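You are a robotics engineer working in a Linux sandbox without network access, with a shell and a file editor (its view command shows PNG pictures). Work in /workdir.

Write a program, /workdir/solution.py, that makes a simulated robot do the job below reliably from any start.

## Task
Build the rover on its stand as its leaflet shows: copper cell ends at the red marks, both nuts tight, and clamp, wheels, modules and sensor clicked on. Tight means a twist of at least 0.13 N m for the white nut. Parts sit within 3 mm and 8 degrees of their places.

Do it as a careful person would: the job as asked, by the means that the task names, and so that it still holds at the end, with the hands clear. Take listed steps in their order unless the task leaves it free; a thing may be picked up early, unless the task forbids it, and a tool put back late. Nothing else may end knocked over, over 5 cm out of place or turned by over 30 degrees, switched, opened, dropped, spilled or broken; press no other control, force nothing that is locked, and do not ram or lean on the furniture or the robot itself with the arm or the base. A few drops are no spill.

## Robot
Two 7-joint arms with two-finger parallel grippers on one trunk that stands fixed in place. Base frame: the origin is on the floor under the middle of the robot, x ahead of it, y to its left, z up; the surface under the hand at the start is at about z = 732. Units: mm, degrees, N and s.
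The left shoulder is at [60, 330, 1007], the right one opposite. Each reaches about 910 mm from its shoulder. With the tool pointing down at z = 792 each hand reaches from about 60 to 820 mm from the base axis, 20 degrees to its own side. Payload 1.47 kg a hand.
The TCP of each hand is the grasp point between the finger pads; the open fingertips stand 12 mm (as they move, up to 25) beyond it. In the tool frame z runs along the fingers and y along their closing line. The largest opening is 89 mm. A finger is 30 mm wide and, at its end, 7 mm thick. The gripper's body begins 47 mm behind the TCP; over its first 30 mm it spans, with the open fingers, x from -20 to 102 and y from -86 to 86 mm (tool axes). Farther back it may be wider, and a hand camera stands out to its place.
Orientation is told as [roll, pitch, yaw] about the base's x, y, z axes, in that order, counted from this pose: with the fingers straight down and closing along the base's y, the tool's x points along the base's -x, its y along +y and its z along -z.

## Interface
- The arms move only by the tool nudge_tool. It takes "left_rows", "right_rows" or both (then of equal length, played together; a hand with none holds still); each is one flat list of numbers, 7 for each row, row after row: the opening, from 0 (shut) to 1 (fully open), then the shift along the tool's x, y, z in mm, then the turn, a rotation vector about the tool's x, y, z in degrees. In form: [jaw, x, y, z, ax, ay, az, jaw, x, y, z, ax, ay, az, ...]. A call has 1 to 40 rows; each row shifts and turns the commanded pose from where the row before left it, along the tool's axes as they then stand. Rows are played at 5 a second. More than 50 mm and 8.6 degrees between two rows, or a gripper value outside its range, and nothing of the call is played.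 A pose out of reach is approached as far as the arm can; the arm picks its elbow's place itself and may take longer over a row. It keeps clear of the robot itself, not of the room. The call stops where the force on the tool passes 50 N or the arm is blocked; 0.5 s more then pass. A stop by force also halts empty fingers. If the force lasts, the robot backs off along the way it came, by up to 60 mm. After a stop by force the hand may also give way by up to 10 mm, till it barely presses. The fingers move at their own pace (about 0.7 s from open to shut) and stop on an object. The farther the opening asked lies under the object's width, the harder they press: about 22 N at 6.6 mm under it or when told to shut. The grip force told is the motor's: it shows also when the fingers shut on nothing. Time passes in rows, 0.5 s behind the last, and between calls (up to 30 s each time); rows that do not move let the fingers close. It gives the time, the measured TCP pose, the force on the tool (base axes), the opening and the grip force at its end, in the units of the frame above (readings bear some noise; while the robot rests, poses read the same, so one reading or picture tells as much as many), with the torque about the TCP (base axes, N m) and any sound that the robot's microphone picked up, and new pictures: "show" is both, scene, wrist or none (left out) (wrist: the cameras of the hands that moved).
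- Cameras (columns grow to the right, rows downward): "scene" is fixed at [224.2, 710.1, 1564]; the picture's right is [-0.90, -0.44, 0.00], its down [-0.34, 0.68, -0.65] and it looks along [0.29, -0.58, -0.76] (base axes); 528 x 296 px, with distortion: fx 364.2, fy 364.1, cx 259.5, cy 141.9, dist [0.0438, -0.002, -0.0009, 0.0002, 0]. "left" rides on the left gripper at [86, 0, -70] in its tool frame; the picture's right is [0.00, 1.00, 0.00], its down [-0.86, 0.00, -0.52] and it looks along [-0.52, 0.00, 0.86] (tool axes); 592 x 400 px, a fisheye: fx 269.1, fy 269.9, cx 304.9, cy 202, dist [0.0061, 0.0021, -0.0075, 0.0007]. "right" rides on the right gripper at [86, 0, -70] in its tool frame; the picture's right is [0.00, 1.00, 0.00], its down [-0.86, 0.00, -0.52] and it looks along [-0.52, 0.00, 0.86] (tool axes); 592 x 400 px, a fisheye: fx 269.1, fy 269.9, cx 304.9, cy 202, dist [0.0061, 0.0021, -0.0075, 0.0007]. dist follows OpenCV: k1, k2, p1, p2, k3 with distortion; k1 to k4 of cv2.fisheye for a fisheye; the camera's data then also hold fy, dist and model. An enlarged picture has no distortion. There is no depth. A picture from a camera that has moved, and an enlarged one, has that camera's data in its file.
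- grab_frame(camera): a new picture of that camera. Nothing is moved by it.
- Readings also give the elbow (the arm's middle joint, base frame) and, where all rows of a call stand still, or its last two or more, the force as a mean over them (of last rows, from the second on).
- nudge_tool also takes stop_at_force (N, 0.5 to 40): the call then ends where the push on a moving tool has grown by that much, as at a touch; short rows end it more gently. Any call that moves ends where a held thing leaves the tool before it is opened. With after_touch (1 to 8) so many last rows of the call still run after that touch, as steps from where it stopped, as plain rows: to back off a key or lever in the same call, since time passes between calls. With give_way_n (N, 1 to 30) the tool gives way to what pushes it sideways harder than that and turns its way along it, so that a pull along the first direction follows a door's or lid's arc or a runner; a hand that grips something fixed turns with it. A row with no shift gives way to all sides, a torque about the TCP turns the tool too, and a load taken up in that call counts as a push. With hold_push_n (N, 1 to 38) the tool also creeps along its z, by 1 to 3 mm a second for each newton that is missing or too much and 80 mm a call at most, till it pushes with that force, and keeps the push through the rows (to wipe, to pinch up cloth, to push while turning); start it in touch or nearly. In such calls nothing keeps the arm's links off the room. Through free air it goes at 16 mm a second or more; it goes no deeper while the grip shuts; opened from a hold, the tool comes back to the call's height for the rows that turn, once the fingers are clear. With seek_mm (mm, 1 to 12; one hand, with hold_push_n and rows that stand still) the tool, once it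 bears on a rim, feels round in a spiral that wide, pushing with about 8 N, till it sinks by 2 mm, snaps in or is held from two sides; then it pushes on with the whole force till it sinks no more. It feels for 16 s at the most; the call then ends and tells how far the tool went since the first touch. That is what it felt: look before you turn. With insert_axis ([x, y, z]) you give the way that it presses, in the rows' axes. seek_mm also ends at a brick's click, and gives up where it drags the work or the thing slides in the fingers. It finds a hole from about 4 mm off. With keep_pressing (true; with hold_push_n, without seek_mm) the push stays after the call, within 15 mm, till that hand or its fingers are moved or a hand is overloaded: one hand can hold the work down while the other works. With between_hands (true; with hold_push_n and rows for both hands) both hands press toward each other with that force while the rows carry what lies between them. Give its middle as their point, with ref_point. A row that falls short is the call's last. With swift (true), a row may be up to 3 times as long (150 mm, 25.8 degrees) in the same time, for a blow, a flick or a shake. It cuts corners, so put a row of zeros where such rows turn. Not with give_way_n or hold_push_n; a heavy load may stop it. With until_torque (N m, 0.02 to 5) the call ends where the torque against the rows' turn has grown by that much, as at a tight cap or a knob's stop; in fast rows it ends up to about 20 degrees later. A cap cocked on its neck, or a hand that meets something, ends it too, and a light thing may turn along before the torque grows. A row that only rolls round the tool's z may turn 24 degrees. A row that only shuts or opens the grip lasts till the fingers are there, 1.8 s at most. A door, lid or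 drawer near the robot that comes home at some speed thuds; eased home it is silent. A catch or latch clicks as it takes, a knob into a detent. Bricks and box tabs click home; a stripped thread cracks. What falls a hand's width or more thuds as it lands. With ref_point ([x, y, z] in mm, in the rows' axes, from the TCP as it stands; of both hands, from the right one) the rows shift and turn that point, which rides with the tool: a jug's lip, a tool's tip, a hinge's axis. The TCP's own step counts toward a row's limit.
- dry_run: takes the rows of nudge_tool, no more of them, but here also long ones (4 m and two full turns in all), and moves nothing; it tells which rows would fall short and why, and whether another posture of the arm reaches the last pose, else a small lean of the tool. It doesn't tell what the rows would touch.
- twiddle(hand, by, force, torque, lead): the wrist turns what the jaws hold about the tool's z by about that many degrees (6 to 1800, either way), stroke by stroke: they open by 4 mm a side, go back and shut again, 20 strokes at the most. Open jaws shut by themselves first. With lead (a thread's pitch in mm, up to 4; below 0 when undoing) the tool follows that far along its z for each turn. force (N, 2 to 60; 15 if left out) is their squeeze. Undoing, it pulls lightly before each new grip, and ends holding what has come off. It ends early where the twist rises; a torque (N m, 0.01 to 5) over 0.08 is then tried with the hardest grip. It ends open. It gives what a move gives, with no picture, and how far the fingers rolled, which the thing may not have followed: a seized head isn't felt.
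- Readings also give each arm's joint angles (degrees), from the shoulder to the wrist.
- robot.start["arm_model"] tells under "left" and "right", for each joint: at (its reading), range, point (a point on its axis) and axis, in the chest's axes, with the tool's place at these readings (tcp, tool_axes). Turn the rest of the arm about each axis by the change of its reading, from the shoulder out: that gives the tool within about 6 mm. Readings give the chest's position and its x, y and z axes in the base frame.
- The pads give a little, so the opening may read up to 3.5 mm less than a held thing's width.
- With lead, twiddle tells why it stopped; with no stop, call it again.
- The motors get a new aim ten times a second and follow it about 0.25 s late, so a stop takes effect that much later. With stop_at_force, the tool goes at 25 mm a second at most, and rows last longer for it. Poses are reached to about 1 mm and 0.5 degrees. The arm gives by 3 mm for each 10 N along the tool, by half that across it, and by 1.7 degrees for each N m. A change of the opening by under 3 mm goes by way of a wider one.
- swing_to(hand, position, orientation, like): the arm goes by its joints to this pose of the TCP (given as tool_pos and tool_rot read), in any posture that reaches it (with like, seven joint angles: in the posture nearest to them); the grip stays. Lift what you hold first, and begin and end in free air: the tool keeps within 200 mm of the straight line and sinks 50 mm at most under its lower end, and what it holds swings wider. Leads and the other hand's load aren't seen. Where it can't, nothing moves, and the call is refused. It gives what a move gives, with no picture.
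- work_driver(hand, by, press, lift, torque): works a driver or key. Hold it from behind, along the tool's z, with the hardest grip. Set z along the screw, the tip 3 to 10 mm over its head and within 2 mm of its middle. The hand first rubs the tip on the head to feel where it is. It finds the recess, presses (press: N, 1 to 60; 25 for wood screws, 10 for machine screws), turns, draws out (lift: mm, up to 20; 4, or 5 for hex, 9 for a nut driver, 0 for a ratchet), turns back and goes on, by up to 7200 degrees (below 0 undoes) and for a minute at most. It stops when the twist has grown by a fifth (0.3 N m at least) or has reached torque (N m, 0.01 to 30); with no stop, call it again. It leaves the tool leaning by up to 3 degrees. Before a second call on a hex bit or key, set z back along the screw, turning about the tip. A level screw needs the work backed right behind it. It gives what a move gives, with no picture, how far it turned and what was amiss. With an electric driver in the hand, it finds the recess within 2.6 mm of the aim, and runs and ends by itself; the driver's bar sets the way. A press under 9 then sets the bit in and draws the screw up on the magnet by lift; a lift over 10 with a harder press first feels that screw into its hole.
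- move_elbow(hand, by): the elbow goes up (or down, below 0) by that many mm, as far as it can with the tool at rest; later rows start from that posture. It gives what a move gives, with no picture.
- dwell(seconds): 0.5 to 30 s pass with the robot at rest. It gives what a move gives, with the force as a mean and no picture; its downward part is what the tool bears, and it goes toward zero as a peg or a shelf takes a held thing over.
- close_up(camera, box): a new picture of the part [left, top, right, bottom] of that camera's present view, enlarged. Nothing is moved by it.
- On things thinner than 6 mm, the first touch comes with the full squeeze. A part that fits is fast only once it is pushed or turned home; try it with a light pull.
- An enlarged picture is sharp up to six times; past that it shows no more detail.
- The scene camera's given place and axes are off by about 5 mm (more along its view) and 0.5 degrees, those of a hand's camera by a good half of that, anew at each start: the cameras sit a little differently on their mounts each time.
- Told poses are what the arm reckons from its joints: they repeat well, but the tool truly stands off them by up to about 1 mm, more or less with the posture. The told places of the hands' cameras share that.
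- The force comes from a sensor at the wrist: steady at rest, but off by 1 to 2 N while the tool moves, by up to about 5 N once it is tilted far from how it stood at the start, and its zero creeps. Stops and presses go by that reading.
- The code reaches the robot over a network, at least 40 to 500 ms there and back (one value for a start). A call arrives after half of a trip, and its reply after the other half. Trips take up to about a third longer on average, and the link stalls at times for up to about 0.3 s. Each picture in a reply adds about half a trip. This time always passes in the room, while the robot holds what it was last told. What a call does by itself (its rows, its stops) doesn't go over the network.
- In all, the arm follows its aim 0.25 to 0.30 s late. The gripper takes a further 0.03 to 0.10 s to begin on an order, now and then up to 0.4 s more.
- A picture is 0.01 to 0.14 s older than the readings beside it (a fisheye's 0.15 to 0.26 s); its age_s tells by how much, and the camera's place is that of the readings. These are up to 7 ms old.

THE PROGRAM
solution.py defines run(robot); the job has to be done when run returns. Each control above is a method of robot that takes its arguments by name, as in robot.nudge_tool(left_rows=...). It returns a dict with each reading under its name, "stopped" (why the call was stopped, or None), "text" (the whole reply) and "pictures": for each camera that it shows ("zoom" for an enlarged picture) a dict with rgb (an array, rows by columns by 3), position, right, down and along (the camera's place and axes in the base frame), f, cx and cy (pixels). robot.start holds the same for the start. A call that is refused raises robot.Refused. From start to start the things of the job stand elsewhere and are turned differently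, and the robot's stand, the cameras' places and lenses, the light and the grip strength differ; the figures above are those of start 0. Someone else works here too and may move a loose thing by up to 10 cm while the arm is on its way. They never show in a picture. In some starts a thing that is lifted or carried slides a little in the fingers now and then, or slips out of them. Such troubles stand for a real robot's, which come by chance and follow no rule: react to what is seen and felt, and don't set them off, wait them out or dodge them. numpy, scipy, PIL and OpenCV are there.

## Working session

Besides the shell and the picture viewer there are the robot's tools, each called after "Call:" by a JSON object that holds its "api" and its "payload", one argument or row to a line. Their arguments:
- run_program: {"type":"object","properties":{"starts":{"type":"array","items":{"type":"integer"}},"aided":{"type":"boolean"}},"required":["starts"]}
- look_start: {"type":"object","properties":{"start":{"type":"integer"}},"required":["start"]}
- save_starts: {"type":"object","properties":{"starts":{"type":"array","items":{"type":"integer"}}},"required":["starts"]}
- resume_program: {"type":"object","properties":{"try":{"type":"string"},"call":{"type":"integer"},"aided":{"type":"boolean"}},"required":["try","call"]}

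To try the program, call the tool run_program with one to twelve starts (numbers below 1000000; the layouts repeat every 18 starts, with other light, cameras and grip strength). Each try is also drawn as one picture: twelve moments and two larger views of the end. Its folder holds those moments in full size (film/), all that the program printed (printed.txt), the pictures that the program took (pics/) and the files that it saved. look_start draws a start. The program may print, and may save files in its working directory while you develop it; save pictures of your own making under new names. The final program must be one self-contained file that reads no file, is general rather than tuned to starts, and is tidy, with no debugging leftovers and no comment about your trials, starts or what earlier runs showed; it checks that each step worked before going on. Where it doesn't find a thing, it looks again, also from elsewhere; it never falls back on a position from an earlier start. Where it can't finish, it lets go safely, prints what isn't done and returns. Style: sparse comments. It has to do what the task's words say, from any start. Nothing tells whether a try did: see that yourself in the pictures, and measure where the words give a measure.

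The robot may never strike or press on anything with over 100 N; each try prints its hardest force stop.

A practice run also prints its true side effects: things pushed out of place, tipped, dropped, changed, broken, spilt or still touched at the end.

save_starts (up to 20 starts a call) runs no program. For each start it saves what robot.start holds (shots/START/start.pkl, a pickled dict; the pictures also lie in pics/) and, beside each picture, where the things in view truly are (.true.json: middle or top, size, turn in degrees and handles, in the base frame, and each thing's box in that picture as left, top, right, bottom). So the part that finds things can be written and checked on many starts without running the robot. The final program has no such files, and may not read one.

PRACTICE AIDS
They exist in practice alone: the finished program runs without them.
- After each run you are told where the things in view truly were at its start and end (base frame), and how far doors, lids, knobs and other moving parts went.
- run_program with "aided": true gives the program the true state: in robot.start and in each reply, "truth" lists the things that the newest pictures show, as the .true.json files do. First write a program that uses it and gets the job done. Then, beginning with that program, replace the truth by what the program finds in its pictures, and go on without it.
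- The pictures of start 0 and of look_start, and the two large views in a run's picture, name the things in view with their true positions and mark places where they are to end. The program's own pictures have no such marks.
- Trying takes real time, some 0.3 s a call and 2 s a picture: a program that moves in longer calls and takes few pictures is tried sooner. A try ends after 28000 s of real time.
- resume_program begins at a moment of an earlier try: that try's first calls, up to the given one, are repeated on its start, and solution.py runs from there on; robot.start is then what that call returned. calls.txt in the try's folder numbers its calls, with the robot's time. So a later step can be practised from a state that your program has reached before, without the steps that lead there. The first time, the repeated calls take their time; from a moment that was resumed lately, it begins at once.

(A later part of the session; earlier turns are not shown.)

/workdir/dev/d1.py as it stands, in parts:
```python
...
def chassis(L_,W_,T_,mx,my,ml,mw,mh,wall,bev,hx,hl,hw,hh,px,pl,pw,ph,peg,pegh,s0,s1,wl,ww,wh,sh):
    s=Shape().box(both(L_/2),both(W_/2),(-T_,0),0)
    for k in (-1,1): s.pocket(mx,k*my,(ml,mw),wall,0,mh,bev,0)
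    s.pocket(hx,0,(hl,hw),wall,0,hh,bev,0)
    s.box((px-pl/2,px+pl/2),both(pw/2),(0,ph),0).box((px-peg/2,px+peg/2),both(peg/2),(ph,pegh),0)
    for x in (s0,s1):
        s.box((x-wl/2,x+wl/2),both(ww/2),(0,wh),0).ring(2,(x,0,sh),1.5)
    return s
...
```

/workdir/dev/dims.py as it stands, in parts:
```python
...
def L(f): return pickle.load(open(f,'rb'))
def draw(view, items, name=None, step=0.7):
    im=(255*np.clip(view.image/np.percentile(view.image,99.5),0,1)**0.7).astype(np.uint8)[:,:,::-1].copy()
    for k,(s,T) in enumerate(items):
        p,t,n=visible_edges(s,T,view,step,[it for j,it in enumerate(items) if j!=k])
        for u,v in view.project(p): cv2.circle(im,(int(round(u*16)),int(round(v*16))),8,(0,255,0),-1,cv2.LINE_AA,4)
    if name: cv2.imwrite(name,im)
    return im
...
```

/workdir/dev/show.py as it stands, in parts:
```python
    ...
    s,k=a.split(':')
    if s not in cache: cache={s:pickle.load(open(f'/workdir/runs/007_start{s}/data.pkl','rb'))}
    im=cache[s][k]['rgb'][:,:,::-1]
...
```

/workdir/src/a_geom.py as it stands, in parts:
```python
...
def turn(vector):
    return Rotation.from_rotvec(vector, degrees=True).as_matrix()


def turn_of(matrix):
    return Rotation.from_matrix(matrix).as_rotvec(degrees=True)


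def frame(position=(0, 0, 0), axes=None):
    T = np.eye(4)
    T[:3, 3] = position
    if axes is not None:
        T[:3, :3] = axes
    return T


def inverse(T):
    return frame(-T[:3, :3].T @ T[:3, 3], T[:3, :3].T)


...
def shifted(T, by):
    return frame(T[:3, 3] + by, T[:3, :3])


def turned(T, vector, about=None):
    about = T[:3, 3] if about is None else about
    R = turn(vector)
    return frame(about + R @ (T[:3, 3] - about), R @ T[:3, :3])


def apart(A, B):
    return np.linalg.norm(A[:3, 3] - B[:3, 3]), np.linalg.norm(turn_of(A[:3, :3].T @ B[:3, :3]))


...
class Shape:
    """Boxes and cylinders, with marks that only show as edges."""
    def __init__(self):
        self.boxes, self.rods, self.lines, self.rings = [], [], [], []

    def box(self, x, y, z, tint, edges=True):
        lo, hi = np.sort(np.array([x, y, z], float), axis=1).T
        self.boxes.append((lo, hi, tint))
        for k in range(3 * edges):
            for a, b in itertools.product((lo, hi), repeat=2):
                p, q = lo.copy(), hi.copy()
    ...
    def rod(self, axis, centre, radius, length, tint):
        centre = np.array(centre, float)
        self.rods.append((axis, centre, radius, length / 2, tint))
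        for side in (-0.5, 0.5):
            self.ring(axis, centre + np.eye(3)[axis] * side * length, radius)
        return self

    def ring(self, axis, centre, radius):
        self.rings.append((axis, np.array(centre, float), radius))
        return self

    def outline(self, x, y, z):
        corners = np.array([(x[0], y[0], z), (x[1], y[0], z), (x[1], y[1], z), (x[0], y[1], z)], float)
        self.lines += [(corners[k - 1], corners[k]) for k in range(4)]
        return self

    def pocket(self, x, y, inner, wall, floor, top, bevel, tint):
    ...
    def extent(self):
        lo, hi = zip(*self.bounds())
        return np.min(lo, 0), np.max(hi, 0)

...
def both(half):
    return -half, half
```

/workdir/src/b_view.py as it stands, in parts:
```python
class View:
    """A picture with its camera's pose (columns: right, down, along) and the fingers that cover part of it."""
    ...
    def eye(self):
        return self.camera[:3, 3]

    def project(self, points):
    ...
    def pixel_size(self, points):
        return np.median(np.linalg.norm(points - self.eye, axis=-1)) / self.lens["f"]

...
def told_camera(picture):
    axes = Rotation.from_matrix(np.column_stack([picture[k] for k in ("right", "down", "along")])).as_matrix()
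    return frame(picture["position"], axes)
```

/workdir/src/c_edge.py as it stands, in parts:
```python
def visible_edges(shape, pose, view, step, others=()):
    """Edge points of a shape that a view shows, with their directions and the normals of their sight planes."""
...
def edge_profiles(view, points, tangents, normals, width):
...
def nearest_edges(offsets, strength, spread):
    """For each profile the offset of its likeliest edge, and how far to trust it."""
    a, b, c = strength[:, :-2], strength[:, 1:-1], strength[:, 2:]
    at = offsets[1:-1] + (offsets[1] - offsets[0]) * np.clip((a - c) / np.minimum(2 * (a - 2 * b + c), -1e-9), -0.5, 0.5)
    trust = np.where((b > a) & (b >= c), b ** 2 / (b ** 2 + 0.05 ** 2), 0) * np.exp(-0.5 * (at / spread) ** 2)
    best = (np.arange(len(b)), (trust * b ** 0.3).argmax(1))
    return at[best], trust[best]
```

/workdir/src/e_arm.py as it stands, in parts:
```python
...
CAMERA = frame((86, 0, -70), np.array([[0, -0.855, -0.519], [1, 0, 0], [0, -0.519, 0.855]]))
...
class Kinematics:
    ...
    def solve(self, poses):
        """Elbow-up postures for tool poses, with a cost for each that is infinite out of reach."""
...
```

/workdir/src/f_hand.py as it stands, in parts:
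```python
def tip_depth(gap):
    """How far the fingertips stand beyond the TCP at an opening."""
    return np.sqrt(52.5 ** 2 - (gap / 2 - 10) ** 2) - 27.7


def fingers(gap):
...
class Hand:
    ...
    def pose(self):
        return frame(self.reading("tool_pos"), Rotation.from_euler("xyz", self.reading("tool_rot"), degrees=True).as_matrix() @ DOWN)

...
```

View /tmp/b.png

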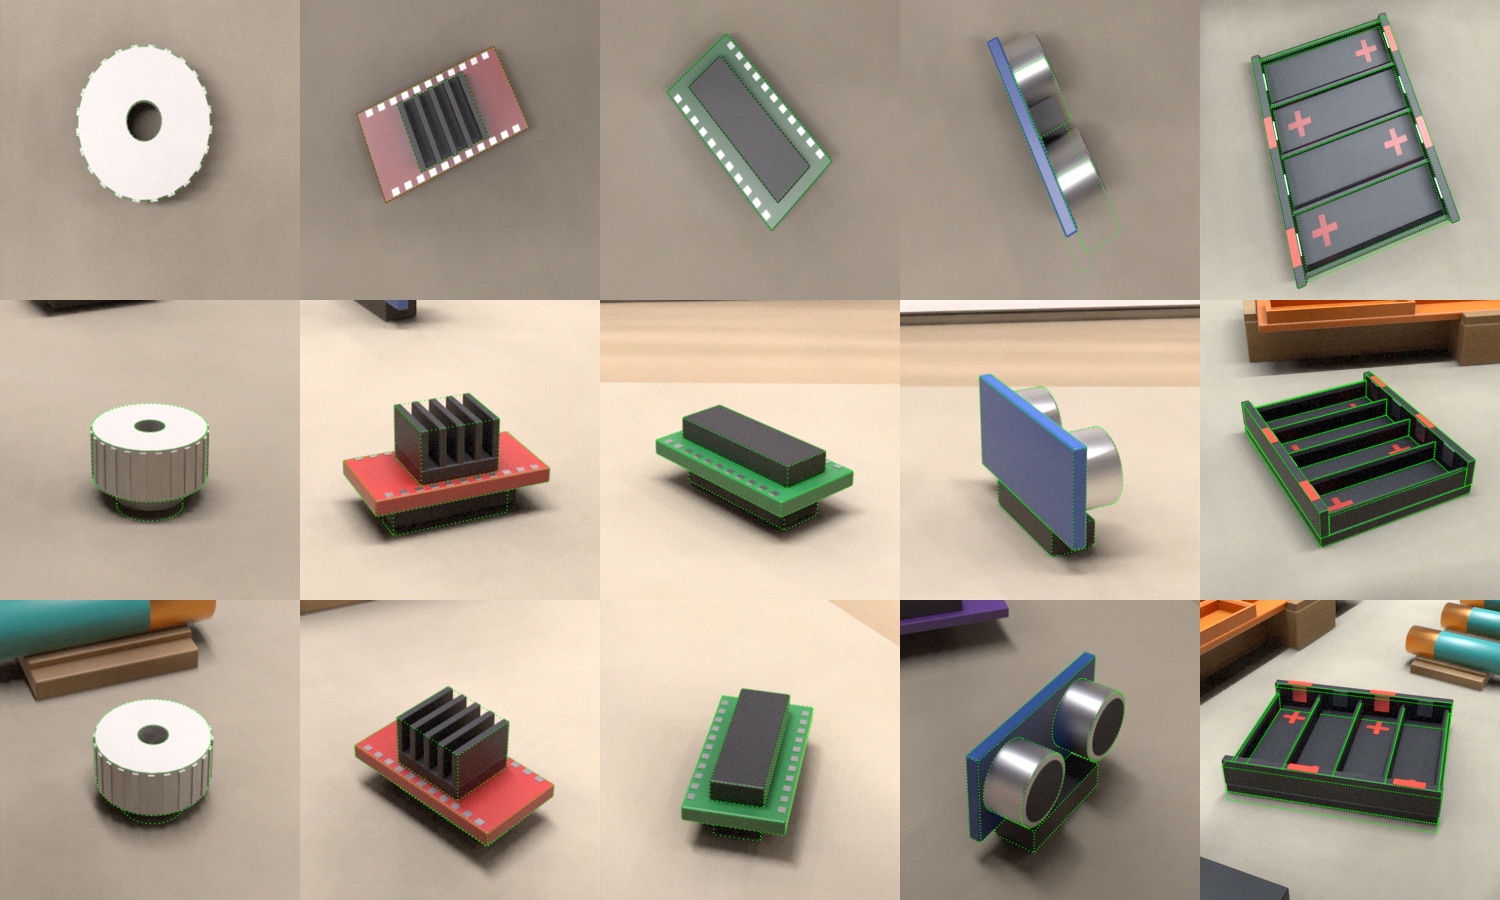

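```bash
cd /workdir && python - <<'EOF'
import json,glob
for s in range(18):
    t={}
    for f in glob.glob(f'shots/{s}/pics/*.true.json'):
        for x in json.load(open(f))['things']: t[x['name']]=x['size']
    print(s,' '.join(k.split()[-1][:4]+str([int(a) for a in t[k]]).replace(' ','') for k in sorted(t)))
EOF
```

```text
0 hold[74,58,15] modu[19,36,14] boar[154,56,10] modu[19,36,20] cell[14,50,14] moto[64,22,34] clam[16,84,9] sens[12,44,28] whee[56,56,16] nut[21,21,14]
1 hold[74,58,15] modu[19,36,14] boar[154,56,10] modu[19,36,20] cell[14,50,14] moto[64,22,34] clam[16,84,9] sens[12,44,28] whee[56,56,16] nut[21,21,14]
2 hold[74,58,15] modu[19,36,14] boar[154,56,10] modu[19,36,20] cell[14,50,14] moto[64,22,34] clam[16,84,9] sens[12,44,28] whee[56,56,16] nut[21,21,14]
3 hold[74,58,15] modu[19,36,14] boar[154,56,10] modu[19,36,20] cell[14,50,14] moto[64,22,34] clam[16,84,9] sens[12,44,28] whee[56,56,16] nut[21,21,14]
4 hold[74,58,15] modu[19,36,14] boar[154,56,10] modu[19,36,20] cell[14,50,14] moto[64,22,34] clam[16,84,9] sens[12,44,28] whee[56,56,16] nut[21,21,14]
5 hold[74,58,15] modu[19,36,14] boar[154,56,10] modu[19,36,20] cell[14,50,14] moto[64,22,34] clam[16,84,9] sens[12,44,28] whee[56,56,16] nut[21,21,14]
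6 hold[74,58,15] modu[19,36,14] boar[154,56,10] modu[19,36,20] cell[14,50,14] moto[64,22,34] clam[16,84,9] sens[12,44,28] whee[56,56,16] nut[21,21,14]
7 hold[74,58,15] modu[19,36,14] boar[154,56,10] modu[19,36,20] cell[14,50,14] moto[64,22,34] clam[16,84,9] sens[12,44,28] whee[56,56,16] nut[21,21,14]
8 hold[74,58,15] modu[19,36,14] boar[154,56,10] modu[19,36,20] cell[14,50,14] moto[64,22,34] clam[16,84,9] sens[12,44,28] whee[56,56,16] nut[21,21,14]
9 hold[74,58,15] modu[19,36,14] boar[154,56,10] modu[19,36,20] cell[14,50,14] moto[64,22,34] clam[16,84,9] sens[12,44,28] whee[56,56,16] nut[21,21,14]
10 hold[74,58,15] modu[19,36,14] boar[154,56,10] modu[19,36,20] cell[14,50,14] moto[64,22,34] clam[16,84,9] sens[12,44,28] whee[56,56,16] nut[21,21,14]
11 hold[74,58,15] modu[19,36,14] boar[154,56,10] modu[19,36,20] cell[14,50,14] moto[64,22,34] clam[16,84,9] sens[12,44,28] whee[56,56,16] nut[21,21,14]
12 hold[74,58,15] modu[19,36,14] boar[154,56,10] modu[19,36,20] cell[14,50,14] moto[64,22,34] clam[16,84,9] sens[12,44,28] whee[56,56,16] nut[21,21,14]
13 hold[74,58,15] modu[19,36,14] boar[154,56,10] modu[19,36,20] cell[14,50,14] moto[64,22,34] clam[16,84,9] sens[12,44,28] whee[56,56,16] nut[21,21,14]
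14 hold[74,58,15] modu[19,36,14] boar[154,56,10] modu[19,36,20] cell[14,50,14] moto[64,22,34] clam[16,84,9] sens[12,44,28] whee[56,56,16] nut[21,21,14]
15 hold[74,58,15] modu[19,36,14] boar[154,56,10] modu[19,36,20] cell[14,50,14] moto[64,22,34] clam[16,84,9] sens[12,44,28] whee[56,56,16] nut[21,21,14]
16 hold[74,58,15] modu[19,36,14] boar[154,56,10] modu[19,36,20] cell[14,50,14] moto[64,22,34] clam[16,84,9] sens[12,44,28] whee[56,56,16] nut[21,21,14]
17 hold[74,58,15] modu[19,36,14] boar[154,56,10] modu[19,36,20] cell[14,50,14] moto[64,22,34] clam[16,84,9] sens[12,44,28] whee[56,56,16] nut[21,21,14]
```

```bash
cd /workdir && grep -n "close_up\|def shot\|def zoom" -A6 runs/004_start0/solution.py | head -40; python - <<'EOF'
exec(open('/workdir/dev/dims.py').read())
for n in ('nut','driver','ctrl','sensor','holder','cells'):
    p=L(f'runs/004_start0/{n}_top.pkl'); print(n,{k:(np.round(v,2) if k!='rgb' else v.shape) for k,v in p.items() if k in ('f','fy','cx','cy','position','rgb')})
d=L('runs/007_start1/data.pkl')
for k,p in d.items():
    if k.startswith('part_right') and k.endswith('_0'): print(k,p['truth']['name'],p['f'],p.get('fy'),p['cx'],p['cy'],p['rgb'].shape)
EOF
```

```text
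39:    def zoom(s, cam, box, name):
40:        r = s.r.close_up(camera=cam, box=[int(v) for v in box]); s.save(name, r['pictures']['zoom']); return r
41-def project(pic, P):
42-    P = np.asarray(P, float); d = P - pic['position']
43-    x, y, z = d @ pic['right'], d @ pic['down'], d @ pic['along']
44-    fy = pic.get('fy', pic['f'])
45-    if pic.get('model') == 'fisheye':
46-        r = np.hypot(x, y); t = np.arctan2(r, z); k = pic['dist']
--
69:def zoom_at(b, cam, pic, P, size, name):
70-    uv = project(pic, P); w = size / np.linalg.norm(np.array(P) - pic['position']) * pic['f'] / 2
71-    return b.zoom(cam, [max(0, uv[0] - w), max(0, uv[1] - w), min(591, uv[0] + w), min(399, uv[1] + w)], name)
72-CAMP = np.array([86., 0, -70])
73-def view_pose(P, az, el, D, off=0):
74-    R = rpy(0, el - 58.7 + off, az)
75-    d = np.array([np.cos(np.radians(az)) * np.cos(np.radians(el)), np.sin(np.radians(az)) * np.cos(np.radians(el)), -np.sin(np.radians(el))])
nut {'position': array([365.8, -88.5, 917.8]), 'f': np.float64(1906.2), 'cx': np.float64(312.0), 'cy': np.float64(1481.2), 'rgb': (592, 592, 3)}
driver {'position': array([484.2, -72.3, 920.8]), 'f': np.float64(1366.4), 'cx': np.float64(317.0), 'cy': np.float64(1151.5), 'rgb': (592, 592, 3)}
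ctrl {'position': array([ 633.5, -138.2,  918.7]), 'f': np.float64(1367.9), 'cx': np.float64(304.4), 'cy': np.float64(1152.1), 'rgb': (592, 592, 3)}
sensor {'position': array([610.2, -56.3, 924.5]), 'f': np.float64(1244.3), 'cx': np.float64(277.8), 'cy': np.float64(1074.4), 'rgb': (592, 592, 3)}
holder {'position': array([379. , 161.2, 938.9]), 'f': np.float64(883.7), 'cx': np.float64(302.0), 'cy': np.float64(843.6), 'rgb': (592, 592, 3)}
cells {'position': array([370.8,  48.6, 943.1]), 'f': np.float64(909.9), 'cx': np.float64(295.4), 'cy': np.float64(865.6), 'rgb': (592, 592, 3)}
part_right0_0 dry cell 1658.5 None 314.6 315.0 (592, 592, 3)
part_right1_0 white nut 1865.6 None 302.6 302.6 (592, 592, 3)
part_right2_0 dry cell 1658.5 None 308.2 318.2 (592, 592, 3)
part_right3_0 dry cell 1658.5 None 314.6 321.5 (592, 592, 3)
part_right4_0 dry cell 1658.5 None 308.2 321.5 (592, 592, 3)
part_right5_0 driver module 1865.6 None 302.6 309.8 (592, 592, 3)
part_right6_0 white nut 1865.6 None 295.4 309.8 (592, 592, 3)
part_right7_0 controller module 1865.6 None 309.8 309.8 (592, 592, 3)
part_right8_0 deck board 593.3 None 294.1 313.3 (592, 592, 3)
part_right9_0 range sensor 1579.5 None 289.0 305.0 (592, 592, 3)
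```

```bash
cd /workdir && cat dev/d1.py && cat > dev/d4.py <<'EOF'
exec(open('/workdir/dev/dims.py').read())
d=L('runs/007_start1/data.pkl')
ims=[]
for k,p in d.items():
    if k.startswith('part_right') and k.endswith('_0') and p['truth']['name'] in('driver module','controller module','range sensor','white nut','dry cell'):
        t=p['truth']; s=Shape().box(both(t['size'][0]/2),both(t['size'][1]/2),(0,0.1),0)
        z={'driver module':741.5,'controller module':741.5,'range sensor':760,'white nut':746}.get(t['name'],t['centre'][2])
        v=View(p,told_camera(p)); ims.append(cv2.resize(draw(v,[(s,frame((*t['centre'][:2],z),turn(Z*t['yaw'])))],step=.3),(300,300)))
cv2.imwrite('/tmp/b.png',np.hstack(ims[-6:]))
EOF
python dev/d4.py
```

```text
exec(open('/workdir/dev/dims.py').read())
R='runs/004_start0/'
def chassis(L_,W_,T_,mx,my,ml,mw,mh,wall,bev,hx,hl,hw,hh,px,pl,pw,ph,peg,pegh,s0,s1,wl,ww,wh,sh):
    s=Shape().box(both(L_/2),both(W_/2),(-T_,0),0)
    for k in (-1,1): s.pocket(mx,k*my,(ml,mw),wall,0,mh,bev,0)
    s.pocket(hx,0,(hl,hw),wall,0,hh,bev,0)
    s.box((px-pl/2,px+pl/2),both(pw/2),(0,ph),0).box((px-peg/2,px+peg/2),both(peg/2),(ph,pegh),0)
    for x in (s0,s1):
        s.box((x-wl/2,x+wl/2),both(ww/2),(0,wh),0).ring(2,(x,0,sh),1.5)
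    return s
d=dict(L_=179.5,W_=89.5,T_=3,mx=-51,my=33,ml=64.7,mw=18.7,mh=6.6,wall=2.5,bev=1.2,hx=24.5,hl=74.7,hw=58.7,hh=4,px=-51,pl=13.8,pw=15.5,ph=22.3,peg=5.9,pegh=31.4,s0=-27,s1=76,wl=7.8,ww=29.7,wh=24,sh=36)
pics=[L(R+f'ch_{n}.pkl') for n in 'top top_rear top_front 45 18 rear25 front25 rear45 rear90'.split()]
d,pose,mount,views=fitdims(chassis,d,pics,frame((500.8,100.2,756.6),turn(Z*-90.05)),L('dev/mountL0.pkl'),fixed=('wall',),free_mount=True,spreads=(.5,.4,.3,.3,.2,.2,.2,.2))
pickle.dump(mount,open('dev/mountL0.pkl','wb'))
cv2.imwrite('/tmp/a.png',np.hstack([draw(views[i],[(chassis(**d),pose)])[::-1,::-1] for i in (2,6)]))
```

View /tmp/b.png

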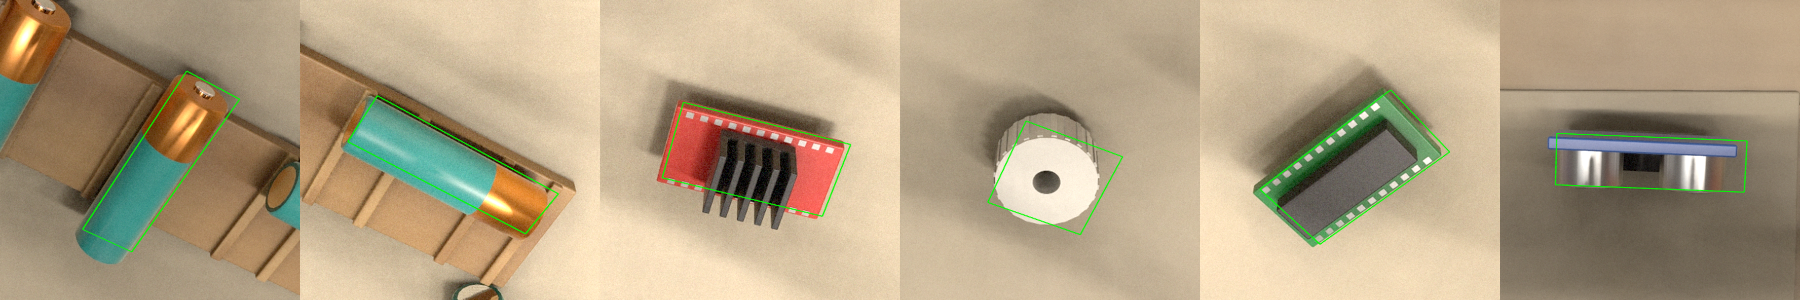

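```bash
cd /workdir
cat > src/d_parts.py <<'EOF'


# ---------------------------------------------------------------- the kit

MAT, WOOD, DARK, WHITE, STEEL, ORANGE, COPPER, RED, YELLOW, GREEN, TEAL, BLUE, PURPLE = range(13)
STAND = 26.0
STUDS = (-27.0, 76.0)
SOCKETS = (-29.3, 3.3, 67.5)
SLOTS = (-26.25, -8.75, 8.75, 26.25)


def chassis_shape():
    """Origin in the middle of the plate's top, x to the front."""
    shape = Shape().box(both(89.7), both(44.7), (-4, 0), ORANGE)
    for side in (-1, 1):
        shape.pocket(-51, side * 33, (64.7, 18.7), 2.5, 0, 6, 1, ORANGE)
    shape.pocket(25, 0, (75, 59), 2.5, 0, 4, 1, ORANGE)
    shape.box((-57.9, -44.1), both(7.75), (0, 22), ORANGE).box((-54, -48), both(3), (22, 30.5), ORANGE)
    for x in STUDS:
        shape.box((x - 3.9, x + 3.9), both(14.8), (0, 24), ORANGE).rod(2, (x, 0, 29.2), 2.5, 10.4, STEEL)
    return shape


def motor_shape():
    shape = Shape().box((-32, 8), both(11), (0, 18), YELLOW, bevel=1.2)
    shape.rod(0, (18.5, 0, 9), 9, 21, STEEL).rod(0, (30.5, 0, 9), 8.5, 3, DARK)
    return shape.rod(2, (-20, 0, 20.75), 4.5, 5.5, WHITE).rod(2, (-20, 0, 28.5), 3, 10, WHITE)


def wheel_shape():
    return Shape().rod(2, (0, 0, 8), 27.85, 16, DARK).rod(2, (0, 0, 8), 19.7, 16.02, WHITE)


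def clamp_shape():
    return Shape().box(both(8), both(42), (0, 9), DARK).outline(both(3.2), both(3.2), 9)


def holder_shape():
    shape = Shape().box(both(36.5), both(28.9), (0, 3), DARK, edges=False).outline(both(36.5), both(29), 0)
    for side in (-1, 1):
        shape.box(both(36.5), (side * 26, side * 29), (0, 14.5), DARK)
    for x in np.arange(-2, 3) * 17.5:
        shape.box((x - 0.5, x + 0.5), both(26), (3, 11), DARK)
    return shape


def cell_shape():
    return Shape().rod(1, (0, -8.2, 0), 7, 33.6, TEAL).rod(1, (0, 16.3, 0), 7, 15.4, COPPER).rod(1, (0, 24.5, 0), 2.5, 1, STEEL)


def deck_shape():
    shape = Shape().box(both(77), both(28), (0, 3), PURPLE)
    for x in STUDS:
        shape.ring(2, (x - 37, 0, 3), 2.85)
    for x in SOCKETS:
        shape.pocket(x, 0, (9.1, 26.3), 2.5, 3, 10.7, 1, DARK)
    return shape


def nut_shape():
    return Shape().rod(2, (0, 0, 9), 10.4, 10, WHITE).rod(2, (0, 0, 2), 6.3, 4, WHITE).ring(2, (0, 0, 14), 2.75)


def plug():
    return Shape().box(both(4.5), both(13), (0, 6.5), DARK)


def module_shape(tint, top, height):
    return plug().box(both(9.5), both(18), (6.5, 9.5), tint).box(both(top[0]), both(top[1]), (9.5, height), DARK)


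def sensor_shape():
    shape = plug().box((-4.5, -1.5), both(22), (6.5, 28), BLUE)
    return shape.rod(0, (3, -12.6, 18), 8, 9, STEEL).rod(0, (3, 12.6, 18), 8, 9, STEEL)
EOF
python - <<'EOF'
import re
s=open('/workdir/src/a_geom.py').read()
s=s.replace('''        self.boxes, self.rods, self.lines, self.rings = [], [], [], []

    def box(self, x, y, z, tint, edges=True):
        lo, hi = np.sort(np.array([x, y, z], float), axis=1).T
        self.boxes.append((lo, hi, tint))
''','''        self.boxes, self.rods, self.lines, self.rings = [], [], [], []

    def box(self, x, y, z, tint, edges=True, bevel=0.0):
        lo, hi = np.sort(np.array([x, y, z], float), axis=1).T
        lo, hi = lo + 0.25 * bevel, hi - 0.25 * bevel
        self.boxes.append((lo, hi, tint))
''')
s=s.replace('''def apart(A, B):''','''def moved(T, twist):
    return turned(shifted(T, twist[:3]), twist[3:])


def twist_between(A, B):
    return np.r_[B[:3, 3] - A[:3, 3], turn_of(B[:3, :3] @ A[:3, :3].T)]


def apart(A, B):''')
open('/workdir/src/a_geom.py','w').write(s)
EOF
cat >> src/c_edge.py <<'EOF'


def freedoms(axes=np.eye(3), **spread):
    """Twists of one standard deviation along (x, y, z) and about (a, b, c) some axes, in the order given."""
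    twists = np.kron(np.eye(2), axes.T)
    return np.array([twists["xyzabc".index(name)] * size for name, size in spread.items()])


def edge_motion(points, normals, pose, freedom):
    return np.hstack([normals, np.radians(np.cross(points - pose[:3, 3], normals))]) @ freedom.T


def search_edges(shape, pose, views, freedom, others):
    """The best match on a grid over the first three freedoms."""
    step = np.linalg.norm(np.ptp(shape.extent(), axis=0)) / 40
    seen = [(view, *visible_edges(shape, pose, view, step, others)) for view in views]
    seen = [(view, p, t, n, edge_motion(p, n, pose, freedom[:3])) for view, p, t, n in seen if len(p) > 5]
    if not seen:
        return np.zeros(3)
    reach = 2.5 * np.percentile(np.abs(np.vstack([s[4] for s in seen])), 85, axis=0)
    pitch = max(0.25, reach.prod() ** (1 / 3) / 11)
    grid = np.stack(np.meshgrid(*[np.linspace(-2.5, 2.5, 2 * int(r / pitch + 0.7) + 1) * (r > 0.3 * pitch) for r in reach]), -1).reshape(-1, 3)
    score, count = np.zeros(len(grid)), 0
    for view, points, tangents, normals, motion in seen:
        offsets, strength = edge_profiles(view, points, tangents, normals, 1.5 * reach.max() + 1)
        spacing = offsets[1] - offsets[0]
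        table = ndimage.gaussian_filter1d(strength ** 2 / (strength ** 2 + 0.06 ** 2), 0.4 * pitch / spacing, axis=1)
        table[:, [0, -1]] = np.median(table)
        index = np.clip(np.float32(grid) @ np.float32(motion.T / spacing) + np.float32(len(offsets) / 2), 0, len(offsets) - 1)
        score += np.float32(table).ravel()[index.astype(np.int32) + np.arange(len(points), dtype=np.int32) * len(offsets)].sum(1)
        count += len(points)
    return grid[np.argmax(score / count - 0.004 * (grid ** 2).sum(1))]


class Fit:
    """A shape's pose matched to the edges in some views; quality is the share of its edges that were found."""

    def __init__(self, shape, pose, views, freedom, others=(), search=True):
        u, step = np.zeros(len(freedom)), np.linalg.norm(np.ptp(shape.extent(), axis=0)) / 70
        if search:
            u[:3] = search_edges(shape, pose, views, freedom, others)
        self.quality, self.information = 0.0, np.zeros((6, 6))
        for spread in (0.9, 0.6, 0.45, 0.3, 0.25):
            self.pose = moved(pose, u @ freedom)
            rows = []
            for view in views:
                points, tangents, normals = visible_edges(shape, self.pose, view, step, others)
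                if len(points) > 5:
                    width = max(spread, 0.8 * view.pixel_size(points))
                    gap, trust = nearest_edges(*edge_profiles(view, points, tangents, normals, 2.5 * width), width)
                    rows.append(np.column_stack([edge_motion(points, normals, self.pose, np.eye(6)), gap, trust, trust / width ** 2]))
            if not rows:
                return
            rows = np.vstack(rows)
            J, gap, weight = rows[:, :6], rows[:, 6], rows[:, 8] / 4
            self.quality, self.information = rows[:, 7].mean(), J.T @ (J * weight[:, None])
            u += np.linalg.solve(freedom @ self.information @ freedom.T + np.eye(len(u)), freedom @ J.T @ (weight * gap) - u)
        self.pose = moved(pose, u @ freedom)
EOF
cat > dev/lib.py <<'EOF'
import pickle, sys, time, glob, os
os.environ['OMP_NUM_THREADS']='1'
for f in sorted(glob.glob('/workdir/src/*.py')): exec(compile(open(f).read(),f,'exec'))
np.set_printoptions(precision=2,suppress=True,linewidth=170)
def L(f): return pickle.load(open(f,'rb'))
STARTS=(1,3,4,5,7,8,13,14,15,17)
def D(s): return L(f'/workdir/runs/007_start{s}/data.pkl')
def mkview(p,mount=np.eye(4)):
    told=told_camera(p); v=View(p,told@mount); v.told=told; v.tool=told@inverse(CAMERA)
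    if 'gap' in p: v.covers=[(fingers(p['gap']),v.tool)]
    return v
def draw(view, items, name=None, step=0.7,size=None):
    im=(255*np.clip(view.image/np.percentile(view.image,99.5),0,1)**0.7).astype(np.uint8)[:,:,::-1].copy()
    for k,(s,T) in enumerate(items):
        p,t,n=visible_edges(s,T,view,step,[it for j,it in enumerate(items) if j!=k])
        for u,v in view.project(p): cv2.circle(im,(int(round(u*16)),int(round(v*16))),10,(0,255,0),-1,cv2.LINE_AA,4)
    if size: im=cv2.resize(im,None,fx=size/im.shape[1],fy=size/im.shape[1],interpolation=cv2.INTER_AREA)
    if name: cv2.imwrite(name,im)
    return im
def montage(ims,cols,name='/tmp/a.png'):
    ims=list(ims); H=max(i.shape[0] for i in ims); W=max(i.shape[1] for i in ims)
    ims=[cv2.copyMakeBorder(i,0,H-i.shape[0],0,W-i.shape[1],0) for i in ims]
    while len(ims)%cols: ims.append(ims[0]*0)
    cv2.imwrite(name,np.vstack([np.hstack(ims[i:i+cols]) for i in range(0,len(ims),cols)]))
def label(im,t): cv2.putText(im,str(t),(3,14),0,0.45,(0,255,255),1); return im
EOF
cat > dev/t1.py <<'EOF'
exec(open('/workdir/dev/lib.py').read())
from scipy.optimize import least_squares
ch=chassis_shape(); out={}
for s in STARTS:
    d=D(s); C=frame((*d['C'][:2],758),turn(Z*-90))
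    for h in ('left','right'):
        t0=time.time(); mount=np.eye(4); pose=C
        for rnd in range(2):
            vs=[mkview(d[f'cal_{h}{k}'],mount) for k in range(5)]; fs=[]
            for v in vs:
                if rnd==0:
                    f=Fit(ch,pose,[v],freedoms(x=4,y=4,c=.5,z=4,a=1,b=1))
                    f=Fit(ch,f.pose,[v],freedoms(v.camera[:3,:3],x=.6,y=.6,z=3,a=1,b=1,c=1))
                else: f=Fit(ch,pose,[v],freedoms(v.camera[:3,:3],x=.7,y=.7,z=1,a=1,b=1,c=1))
                fs.append(f)
            rel=[inverse(v.camera)@f.pose for v,f in zip(vs,fs)]
            W=[np.linalg.cholesky(np.linalg.inv(np.linalg.inv(f.information+1e-6*np.eye(6))+np.diag([.3,.3,.3,.06,.06,.06])**2)).T for f in fs]
            def res(x): return np.concatenate([w@twist_between(moved(C,x[6:]),v.told@frame(x[:3],turn(x[3:6]))@r) for v,r,w in zip(vs,rel,W)]+[x[:6]/[3,3,5,.4,.4,.4]])
            x=least_squares(res,np.zeros(12),loss='soft_l1').x
            mount=frame(x[:3],turn(x[3:6])); pose=moved(C,x[6:])
        e=np.array([twist_between(pose,v.told@mount@r) for v,r in zip(vs,rel)])
        print(s,h[0],'m',x[:6],'C',pose[:3,3],x[9:],'q',np.array([f.quality for f in fs]).min().round(2),'rms',e.std(0),'%.1fs'%(time.time()-t0))
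        out[s,h]=(mount,pose)
pickle.dump(out,open('/workdir/dev/mounts.pkl','wb'))
EOF
OMP_NUM_THREADS=1 python dev/t1.py
```

```text
1 l m [-2.11  3.03 -0.43 -0.01 -0.15  0.18] C [600.22 -51.33 756.95] [ 0.04  0.06 -0.05] q 0.61 rms [0.08 0.16 0.22 0.08 0.04 0.06] 1.5s
1 r m [ 0.03 -1.89  0.02  0.17  0.22 -0.05] C [601.68 -48.18 757.59] [ 0.17 -0.02 -0.04] q 0.62 rms [0.14 0.11 0.16 0.06 0.03 0.04] 1.4s
3 l m [ 0.82  3.77  8.99 -0.22 -0.09 -0.06] C [500.64  -0.83 757.35] [-0.   -0.03 -0.09] q 0.52 rms [0.17 0.12 0.22 0.08 0.06 0.07] 1.5s
3 r m [-0.58  1.07  3.48 -0.02  0.25  0.15] C [501.63   0.35 757.51] [ 0.07 -0.06 -0.16] q 0.64 rms [0.41 0.06 0.39 0.09 0.11 0.09] 1.6s
4 l m [ 0.91  0.08 -5.25 -0.36  0.12  0.07] C [501.87  50.53 758.89] [ 0.05 -0.03  0.08] q 0.61 rms [0.17 0.13 0.48 0.06 0.05 0.05] 1.6s
4 r m [ 2.78 -1.49  4.5  -0.02  0.05 -0.26] C [500.38  50.68 756.73] [ 0.09 -0.08  0.22] q 0.64 rms [0.15 0.41 0.54 0.05 0.06 0.06] 1.6s
5 l m [ 0.72  0.21 -0.25 -0.22  0.26  0.17] C [600.37 -48.19 757.26] [ 0.17 -0.03  0.18] q 0.55 rms [0.15 0.14 0.2  0.13 0.12 0.09] 1.7s
5 r m [-1.73  0.52 -5.86 -0.04 -0.04 -0.09] C [600.38 -50.04 757.5 ] [0.11 0.   0.02] q 0.61 rms [0.13 0.11 0.13 0.04 0.04 0.06] 1.7s
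7 l m [-0.97 -0.08 -1.45 -0.11  0.04  0.04] C [551.27   0.3  758.53] [ 0.06  0.1  -0.05] q 0.68 rms [0.13 0.06 0.21 0.05 0.02 0.06] 1.7s
7 r m [ 0.08 -1.47 -4.36 -0.12  0.2  -0.05] C [550.27   1.24 758.05] [ 0.16  0.08 -0.  ] q 0.59 rms [0.1  0.15 0.37 0.04 0.05 0.07] 1.8s
8 l m [ 0.26  4.48  6.81 -0.18 -0.   -0.06] C [600.31 -48.68 757.65] [0.07 0.08 0.11] q 0.66 rms [0.09 0.07 0.13 0.03 0.03 0.04] 1.8s
8 r m [ 0.21  1.92  1.44  0.05 -0.03 -0.09] C [600.83 -49.92 756.9 ] [ 0.13  0.04 -0.  ] q 0.63 rms [0.16 0.11 0.1  0.06 0.05 0.04] 1.6s
13 l m [-0.2   0.15  8.03 -0.08 -0.08  0.03] C [500.49 -49.69 757.93] [ 0.02 -0.11 -0.1 ] q 0.65 rms [0.14 0.17 0.25 0.07 0.02 0.07] 1.7s
13 r m [ 0.68  0.29 -0.24 -0.21  0.18  0.3 ] C [501.84 -49.4  756.5 ] [ 0.15 -0.23  0.15] q 0.64 rms [0.29 0.2  0.42 0.06 0.05 0.09] 1.6s
14 l m [-2.02 -0.99  2.54  0.14  0.02  0.03] C [602.09 -49.33 759.09] [ 0.08 -0.05 -0.1 ] q 0.62 rms [0.03 0.02 0.21 0.07 0.04 0.05] 1.5s
14 r m [-1.99 -1.51  2.15 -0.19  0.17 -0.15] C [599.95 -48.89 758.4 ] [ 0.1  -0.06 -0.13] q 0.62 rms [0.21 0.09 0.19 0.05 0.06 0.05] 1.5s
15 l m [-0.54  2.34 -0.78  0.03 -0.26 -0.07] C [651.41  49.97 757.47] [-0.05  0.13  0.05] q 0.68 rms [0.12 0.14 0.29 0.04 0.01 0.07] 1.5s
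15 r m [-0.89  0.43  5.11  0.11  0.48  0.08] C [650.35  50.43 757.47] [0.01 0.08 0.33] q 0.52 rms [0.23 0.42 0.86 0.06 0.09 0.1 ] 1.5s
17 l m [ 2.08 -0.01 -0.02  0.03 -0.11  0.11] C [500.03 -49.73 758.01] [ 0.05 -0.05 -0.1 ] q 0.66 rms [0.15 0.09 0.14 0.09 0.06 0.07] 1.6s
17 r m [ 2.32  0.98 -4.15 -0.01  0.28 -0.12] C [502.47 -50.14 757.68] [ 0.05 -0.08  0.18] q 0.64 rms [0.16 0.28 0.12 0.04 0.05 0.07] 1.7s
```

```bash
cd /workdir && cat > dev/t2.py <<'EOF'
exec(open('/workdir/dev/lib.py').read())
M=L('dev/mounts.pkl'); ims=[]; rows=[]
def pads(gap):
    s=Shape(); tip=tip_depth(gap); g=gap/2
    for k in (-1,1): s.box(both(15),(k*g,k*(g+6.7)),(tip-38,tip),DARK)
    return s
for s in STARTS:
    d=D(s)
    for h in ('left','right'):
        p=d[f'fingers_{h}']; v=mkview(p,M[s,h][0]); v.covers=[]
        sh=pads(p['gap']); T=v.tool
        f=Fit(sh,T,[v],freedoms(T[:3,:3],x=1,y=1,z=1))
        e=(inverse(T)@f.pose)[:3,3]; ec=e@CAMERA[:3,:3]
        print(s,h[0],'mount',M[s,h][0][:3,3],'finger off',e,'cam axes',ec,'q %.2f'%f.quality,'gap',p['gap'],'told-tool',(inverse(p['tool'])@T)[:3,3]); rows.append(e)
        if s in (3,5): ims.append(draw(v,[(sh,f.pose)],size=450))
print(np.mean(rows,0),np.std(rows,0))
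montage(ims,4)
EOF
python dev/t2.py
```

```text
1 l mount [-2.11  3.03 -0.43] finger off [ 0.6   0.08 -0.97] cam axes [ 0.08 -0.01 -1.14] q 0.56 gap 29.7 told-tool [0.93 0.01 0.25]
1 r mount [ 0.03 -1.89  0.02] finger off [ 0.6  -0.05 -1.35] cam axes [-0.05  0.19 -1.47] q 0.66 gap 29.7 told-tool [0.84 0.48 0.76]
3 l mount [0.82 3.77 8.99] finger off [ 0.13  0.36 -2.2 ] cam axes [ 0.36  1.03 -1.95] q 0.55 gap 29.6 told-tool [ 1.12 -0.12  0.53]
3 r mount [-0.58  1.07  3.48] finger off [ 0.19  0.07 -2.02] cam axes [ 0.07  0.88 -1.83] q 0.61 gap 29.6 told-tool [0.98 0.77 0.75]
4 l mount [ 0.91  0.08 -5.25] finger off [ 0.44 -0.05 -1.72] cam axes [-0.05  0.51 -1.7 ] q 0.62 gap 29.6 told-tool [-0.46 -0.42  0.08]
4 r mount [ 2.78 -1.49  4.5 ] finger off [ 0.29 -0.07 -1.19] cam axes [-0.07  0.37 -1.16] q 0.65 gap 29.6 told-tool [ 0.64 -0.82  0.68]
5 l mount [ 0.72  0.21 -0.25] finger off [ 0.78  0.1  -1.91] cam axes [ 0.1   0.33 -2.04] q 0.62 gap 29.6 told-tool [-0.55  0.19 -0.01]
5 r mount [-1.73  0.52 -5.86] finger off [ 0.37 -0.   -1.96] cam axes [-0.    0.7  -1.86] q 0.60 gap 29.6 told-tool [-0.36  0.05  1.14]
7 l mount [-0.97 -0.08 -1.45] finger off [ 0.44  0.09 -2.  ] cam axes [ 0.09  0.66 -1.94] q 0.61 gap 29.6 told-tool [ 0.6  -0.78  0.27]
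7 r mount [ 0.08 -1.47 -4.36] finger off [ 0.55  0.28 -1.88] cam axes [ 0.28  0.5  -1.9 ] q 0.64 gap 29.6 told-tool [ 0.95 -0.51  1.09]
8 l mount [0.26 4.48 6.81] finger off [-0.51 -0.06 -1.9 ] cam axes [-0.06  1.42 -1.36] q 0.64 gap 29.6 told-tool [0.81 0.62 0.74]
8 r mount [0.21 1.92 1.44] finger off [ 0.38  0.04 -1.23] cam axes [ 0.04  0.31 -1.25] q 0.60 gap 29.6 told-tool [-0.65  0.14  1.59]
13 l mount [-0.2   0.15  8.03] finger off [ 0.55  0.11 -2.05] cam axes [ 0.11  0.6  -2.04] q 0.59 gap 29.6 told-tool [0.11 0.21 0.06]
13 r mount [ 0.68  0.29 -0.24] finger off [ 0.51  0.05 -0.58] cam axes [ 0.05 -0.14 -0.76] q 0.64 gap 29.6 told-tool [-0.31  0.38  0.72]
14 l mount [-2.02 -0.99  2.54] finger off [ 1.05  0.21 -2.38] cam axes [ 0.21  0.33 -2.58] q 0.63 gap 29.4 told-tool [ 0.08 -0.27  0.2 ]
14 r mount [-1.99 -1.51  2.15] finger off [-0.06  0.21 -1.45] cam axes [ 0.21  0.81 -1.2 ] q 0.64 gap 30.4 told-tool [ 0.47 -0.51  1.04]
15 l mount [-0.54  2.34 -0.78] finger off [ 0.06 -0.23 -0.99] cam axes [-0.23  0.47 -0.88] q 0.59 gap 30.5 told-tool [ 0.26 -0.43  0.25]
15 r mount [-0.89  0.43  5.11] finger off [ 1.16 -0.1  -2.71] cam axes [-0.1   0.42 -2.92] q 0.59 gap 29.5 told-tool [ 1.07 -0.88  1.16]
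17 l mount [ 2.08 -0.01 -0.02] finger off [ 0.59  0.29 -1.97] cam axes [ 0.29  0.51 -1.99] q 0.60 gap 29.5 told-tool [0.36 0.61 0.26]
17 r mount [ 2.32  0.98 -4.15] finger off [ 0.93  0.36 -2.31] cam axes [ 0.36  0.41 -2.46] q 0.63 gap 29.5 told-tool [0.14 0.77 1.03]
[ 0.45  0.08 -1.74] [0.38 0.16 0.53]
```

View /tmp/a.png

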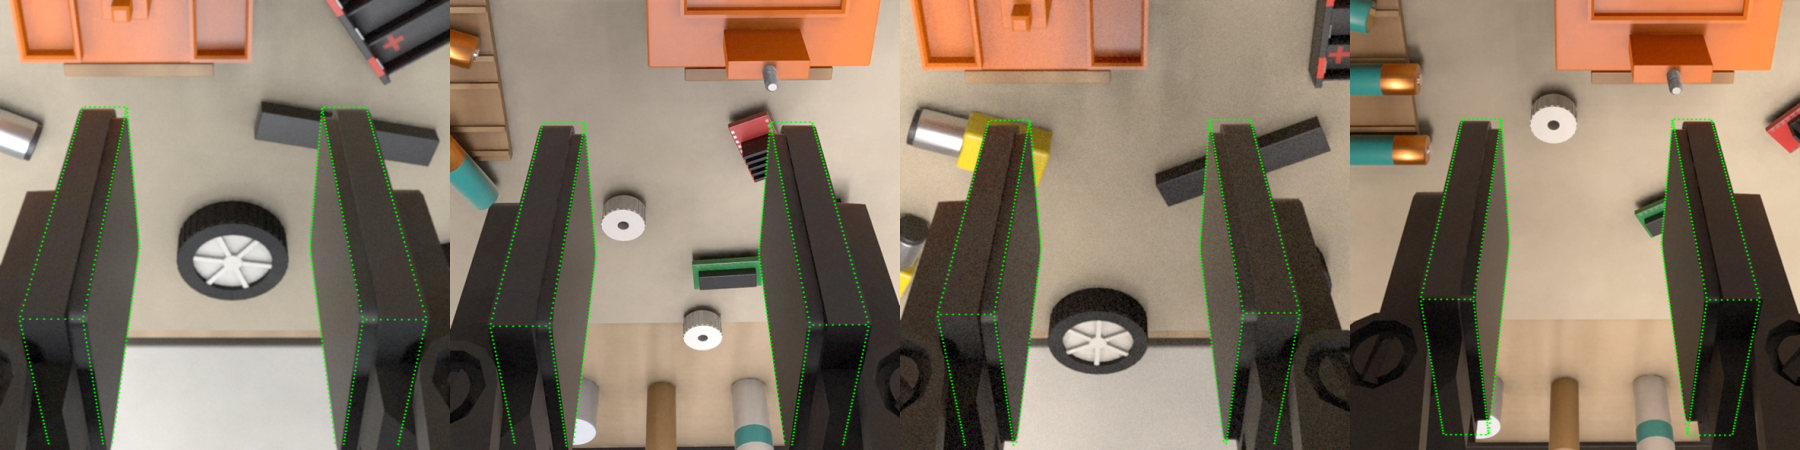

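```bash
cd /workdir && cat >> dev/lib.py <<'EOF'
NAMES={'gear motor':'motor','battery holder':'holder','dry cell':'cell','deck board':'deck','motor clamp':'clamp','rover wheel':'wheel','white nut':'nut','driver module':'driver','controller module':'controller','range sensor':'sensor'}
SH=dict(motor=motor_shape(),holder=holder_shape(),cell=cell_shape(),deck=deck_shape(),clamp=clamp_shape(),wheel=wheel_shape(),nut=nut_shape(),driver=module_shape(RED,(6.8,8),20),controller=module_shape(GREEN,(5,15),14),sensor=sensor_shape())
def truth_pose(t):
    k=NAMES[t['name']]; lo,hi=SH[k].extent()
    return frame(t['centre'],turn(Z*t['yaw']))@frame(-(lo+hi)/2)
EOF
cat > dev/t3.py <<'EOF'
exec(open('/workdir/dev/lib.py').read())
M=L('dev/mounts.pkl'); res={}; poses={}
for s in STARTS:
    d=D(s)
    for k,p in d.items():
        if k.startswith('part_') and k.endswith('_0'):
            h=p['hand']; t=p['truth']; kind=NAMES[t['name']]; T=truth_pose(t)
            vs=[mkview(q,M[s,h][0]) for q in (p,d[k[:-1]+'1'])]
            t0=time.time()
            if kind in('wheel','nut'): fr=freedoms(x=1.5,y=1.5,z=1,a=3,b=3)
            elif kind=='cell': fr=freedoms(T[:3,:3],x=1.5,y=1.5,c=2,z=1,a=3)
            else: fr=freedoms(T[:3,:3],x=1.5,y=1.5,c=2,z=1,a=2,b=2)
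            if t['tilt']>3 and kind in('deck','nut'):
                best=None
                for a in range(0,360,45 if kind=='nut' else 180):
                    T1=turned(T,turn(Z*(t['yaw']+a))@Y*t['tilt'],np.array(t['centre'],float)); f1=Fit(SH[kind],T1,vs,fr)
                    if best is None or f1.quality>best.quality: best=f1
                f=best
            else: f=Fit(SH[kind],T,vs,fr)
            e=twist_between(T,f.pose); res.setdefault(kind,[]).append((s,k,f.quality,e,t['tilt'],time.time()-t0)); poses[s,k[:-2]]=(kind,f.pose,f.quality)
for kind,r in res.items():
    E=np.array([x[3] for x in r if x[4]<3 or kind=='cell']); q=np.array([x[2] for x in r])
    print(kind,len(r),'q',np.sort(q)[[0,1,len(q)//2,-1]],'mean',E.mean(0),'sd',E.std(0),'t %.2f'%np.mean([x[5] for x in r]))
    for x in sorted(r,key=lambda x:x[2])[:2]: print('     ',x[0],x[1],'%.2f'%x[2],x[3],x[4])
pickle.dump(poses,open('dev/poses.pkl','wb'))
EOF
python dev/t3.py
```

```text
wheel 20 q [0.68 0.74 0.81 0.84] mean [ 0.08 -0.13  0.38  0.07  0.11 -0.  ] sd [0.87 0.86 0.65 0.16 0.15 0.  ] t 0.08
      17 part_left4_0 0.68 [ 0.08 -1.04  1.22 -0.23 -0.09 -0.  ] 0
      14 part_left1_0 0.74 [ 1.69  0.52  1.41  0.17  0.12 -0.  ] 0
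clamp 10 q [0.68 0.7  0.77 0.85] mean [-0.22  0.14  0.24 -0.42 -0.21  0.13] sd [0.77 1.05 0.68 0.28 0.21 0.32] t 0.06
      3 part_left3_0 0.68 [-0.03 -1.21 -0.15 -0.76 -0.35 -0.45] 0
      5 part_left3_0 0.70 [-1.21  1.35 -0.06 -0.03 -0.29  0.26] 0
holder 10 q [0.58 0.6  0.65 0.72] mean [-0.19  0.32  0.29 -0.05 -0.13 -0.08] sd [0.77 0.98 0.63 0.43 0.43 0.28] t 0.25
      4 part_left3_0 0.58 [ 0.39  0.79  0.74 -0.47  0.09  0.21] 0
      17 part_left0_0 0.60 [-1.19  0.32  0.03  0.98 -0.44  0.06] 0
motor 20 q [0.48 0.49 0.55 0.66] mean [-0.08  0.07 -0.44  0.15  0.17 -0.02] sd [0.88 1.03 0.68 0.77 0.82 0.41] t 0.10
      3 part_left5_0 0.48 [-0.46 -1.3  -1.33  0.76  1.44 -0.12] 0
      1 part_left4_0 0.49 [-0.48 -1.5  -0.49  1.16 -1.17 -0.27] 0
cell 40 q [0.39 0.52 0.66 0.73] mean [ 0.05  0.21 -0.48 -0.09  0.28  0.33] sd [0.85 0.75 0.7  1.4  1.62 1.41] t 0.07
      3 part_right1_0 0.39 [ 1.9  -1.03  0.93  4.57  1.4   5.08] 15
      3 part_right0_0 0.52 [ 1.09  0.66  0.37 -0.11 -0.33 -0.31] 34
nut 20 q [0.6  0.67 0.82 0.87] mean [ 0.13  0.26 -0.34 -0.44  0.34  0.  ] sd [0.87 0.82 0.53 0.35 0.26 0.  ] t 0.10
      17 part_right1_0 0.60 [ 0.57 -0.43  0.15 -1.58  0.98  0.  ] 0
      15 part_right4_0 0.67 [-0.73 -0.57 -0.67 -0.41  0.58  0.  ] 0
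driver 10 q [0.59 0.65 0.74 0.78] mean [-0.01  0.06 -0.79  0.41 -0.38  0.01] sd [0.9  0.72 0.59 0.52 0.37 0.31] t 0.10
      7 part_right7_0 0.59 [-0.8   0.23 -0.59  0.42  0.27  0.13] 0
      17 part_right4_0 0.65 [ 1.12 -1.16 -0.61 -0.5  -0.5   0.57] 0
controller 10 q [0.6  0.67 0.76 0.81] mean [ 0.32  0.23 -0.73  0.79 -0.88  0.2 ] sd [0.77 0.77 0.73 0.64 0.71 0.52] t 0.11
      15 part_right8_0 0.60 [-0.1   0.21  1.21 -0.32 -2.38  1.14] 0
      4 part_right7_0 0.67 [-0.45 -0.42 -1.42  0.39 -1.16  0.34] 0
deck 10 q [0.24 0.53 0.59 0.68] mean [-0.07  0.29  0.12 -0.06 -0.05 -0.02] sd [0.66 1.25 0.87 0.19 0.15 0.28] t 0.19
      13 part_left4_0 0.24 [  0.97  -0.74  -0.25 -12.96   0.25  -1.98] 13
      17 part_right8_0 0.53 [ 1.41 -0.24  0.47  4.59 -0.67 -0.08] 4
sensor 10 q [0.43 0.62 0.66 0.74] mean [ 0.26  0.35 -0.42  0.1  -0.33  0.17] sd [1.03 0.74 0.66 0.47 0.58 0.49] t 0.11
      13 part_right8_0 0.43 [ 1.74  1.48  0.3   0.45 -1.58  0.28] 0
      3 part_right7_0 0.62 [ 0.67  0.49 -0.18  0.3   0.23 -0.55] 0
```

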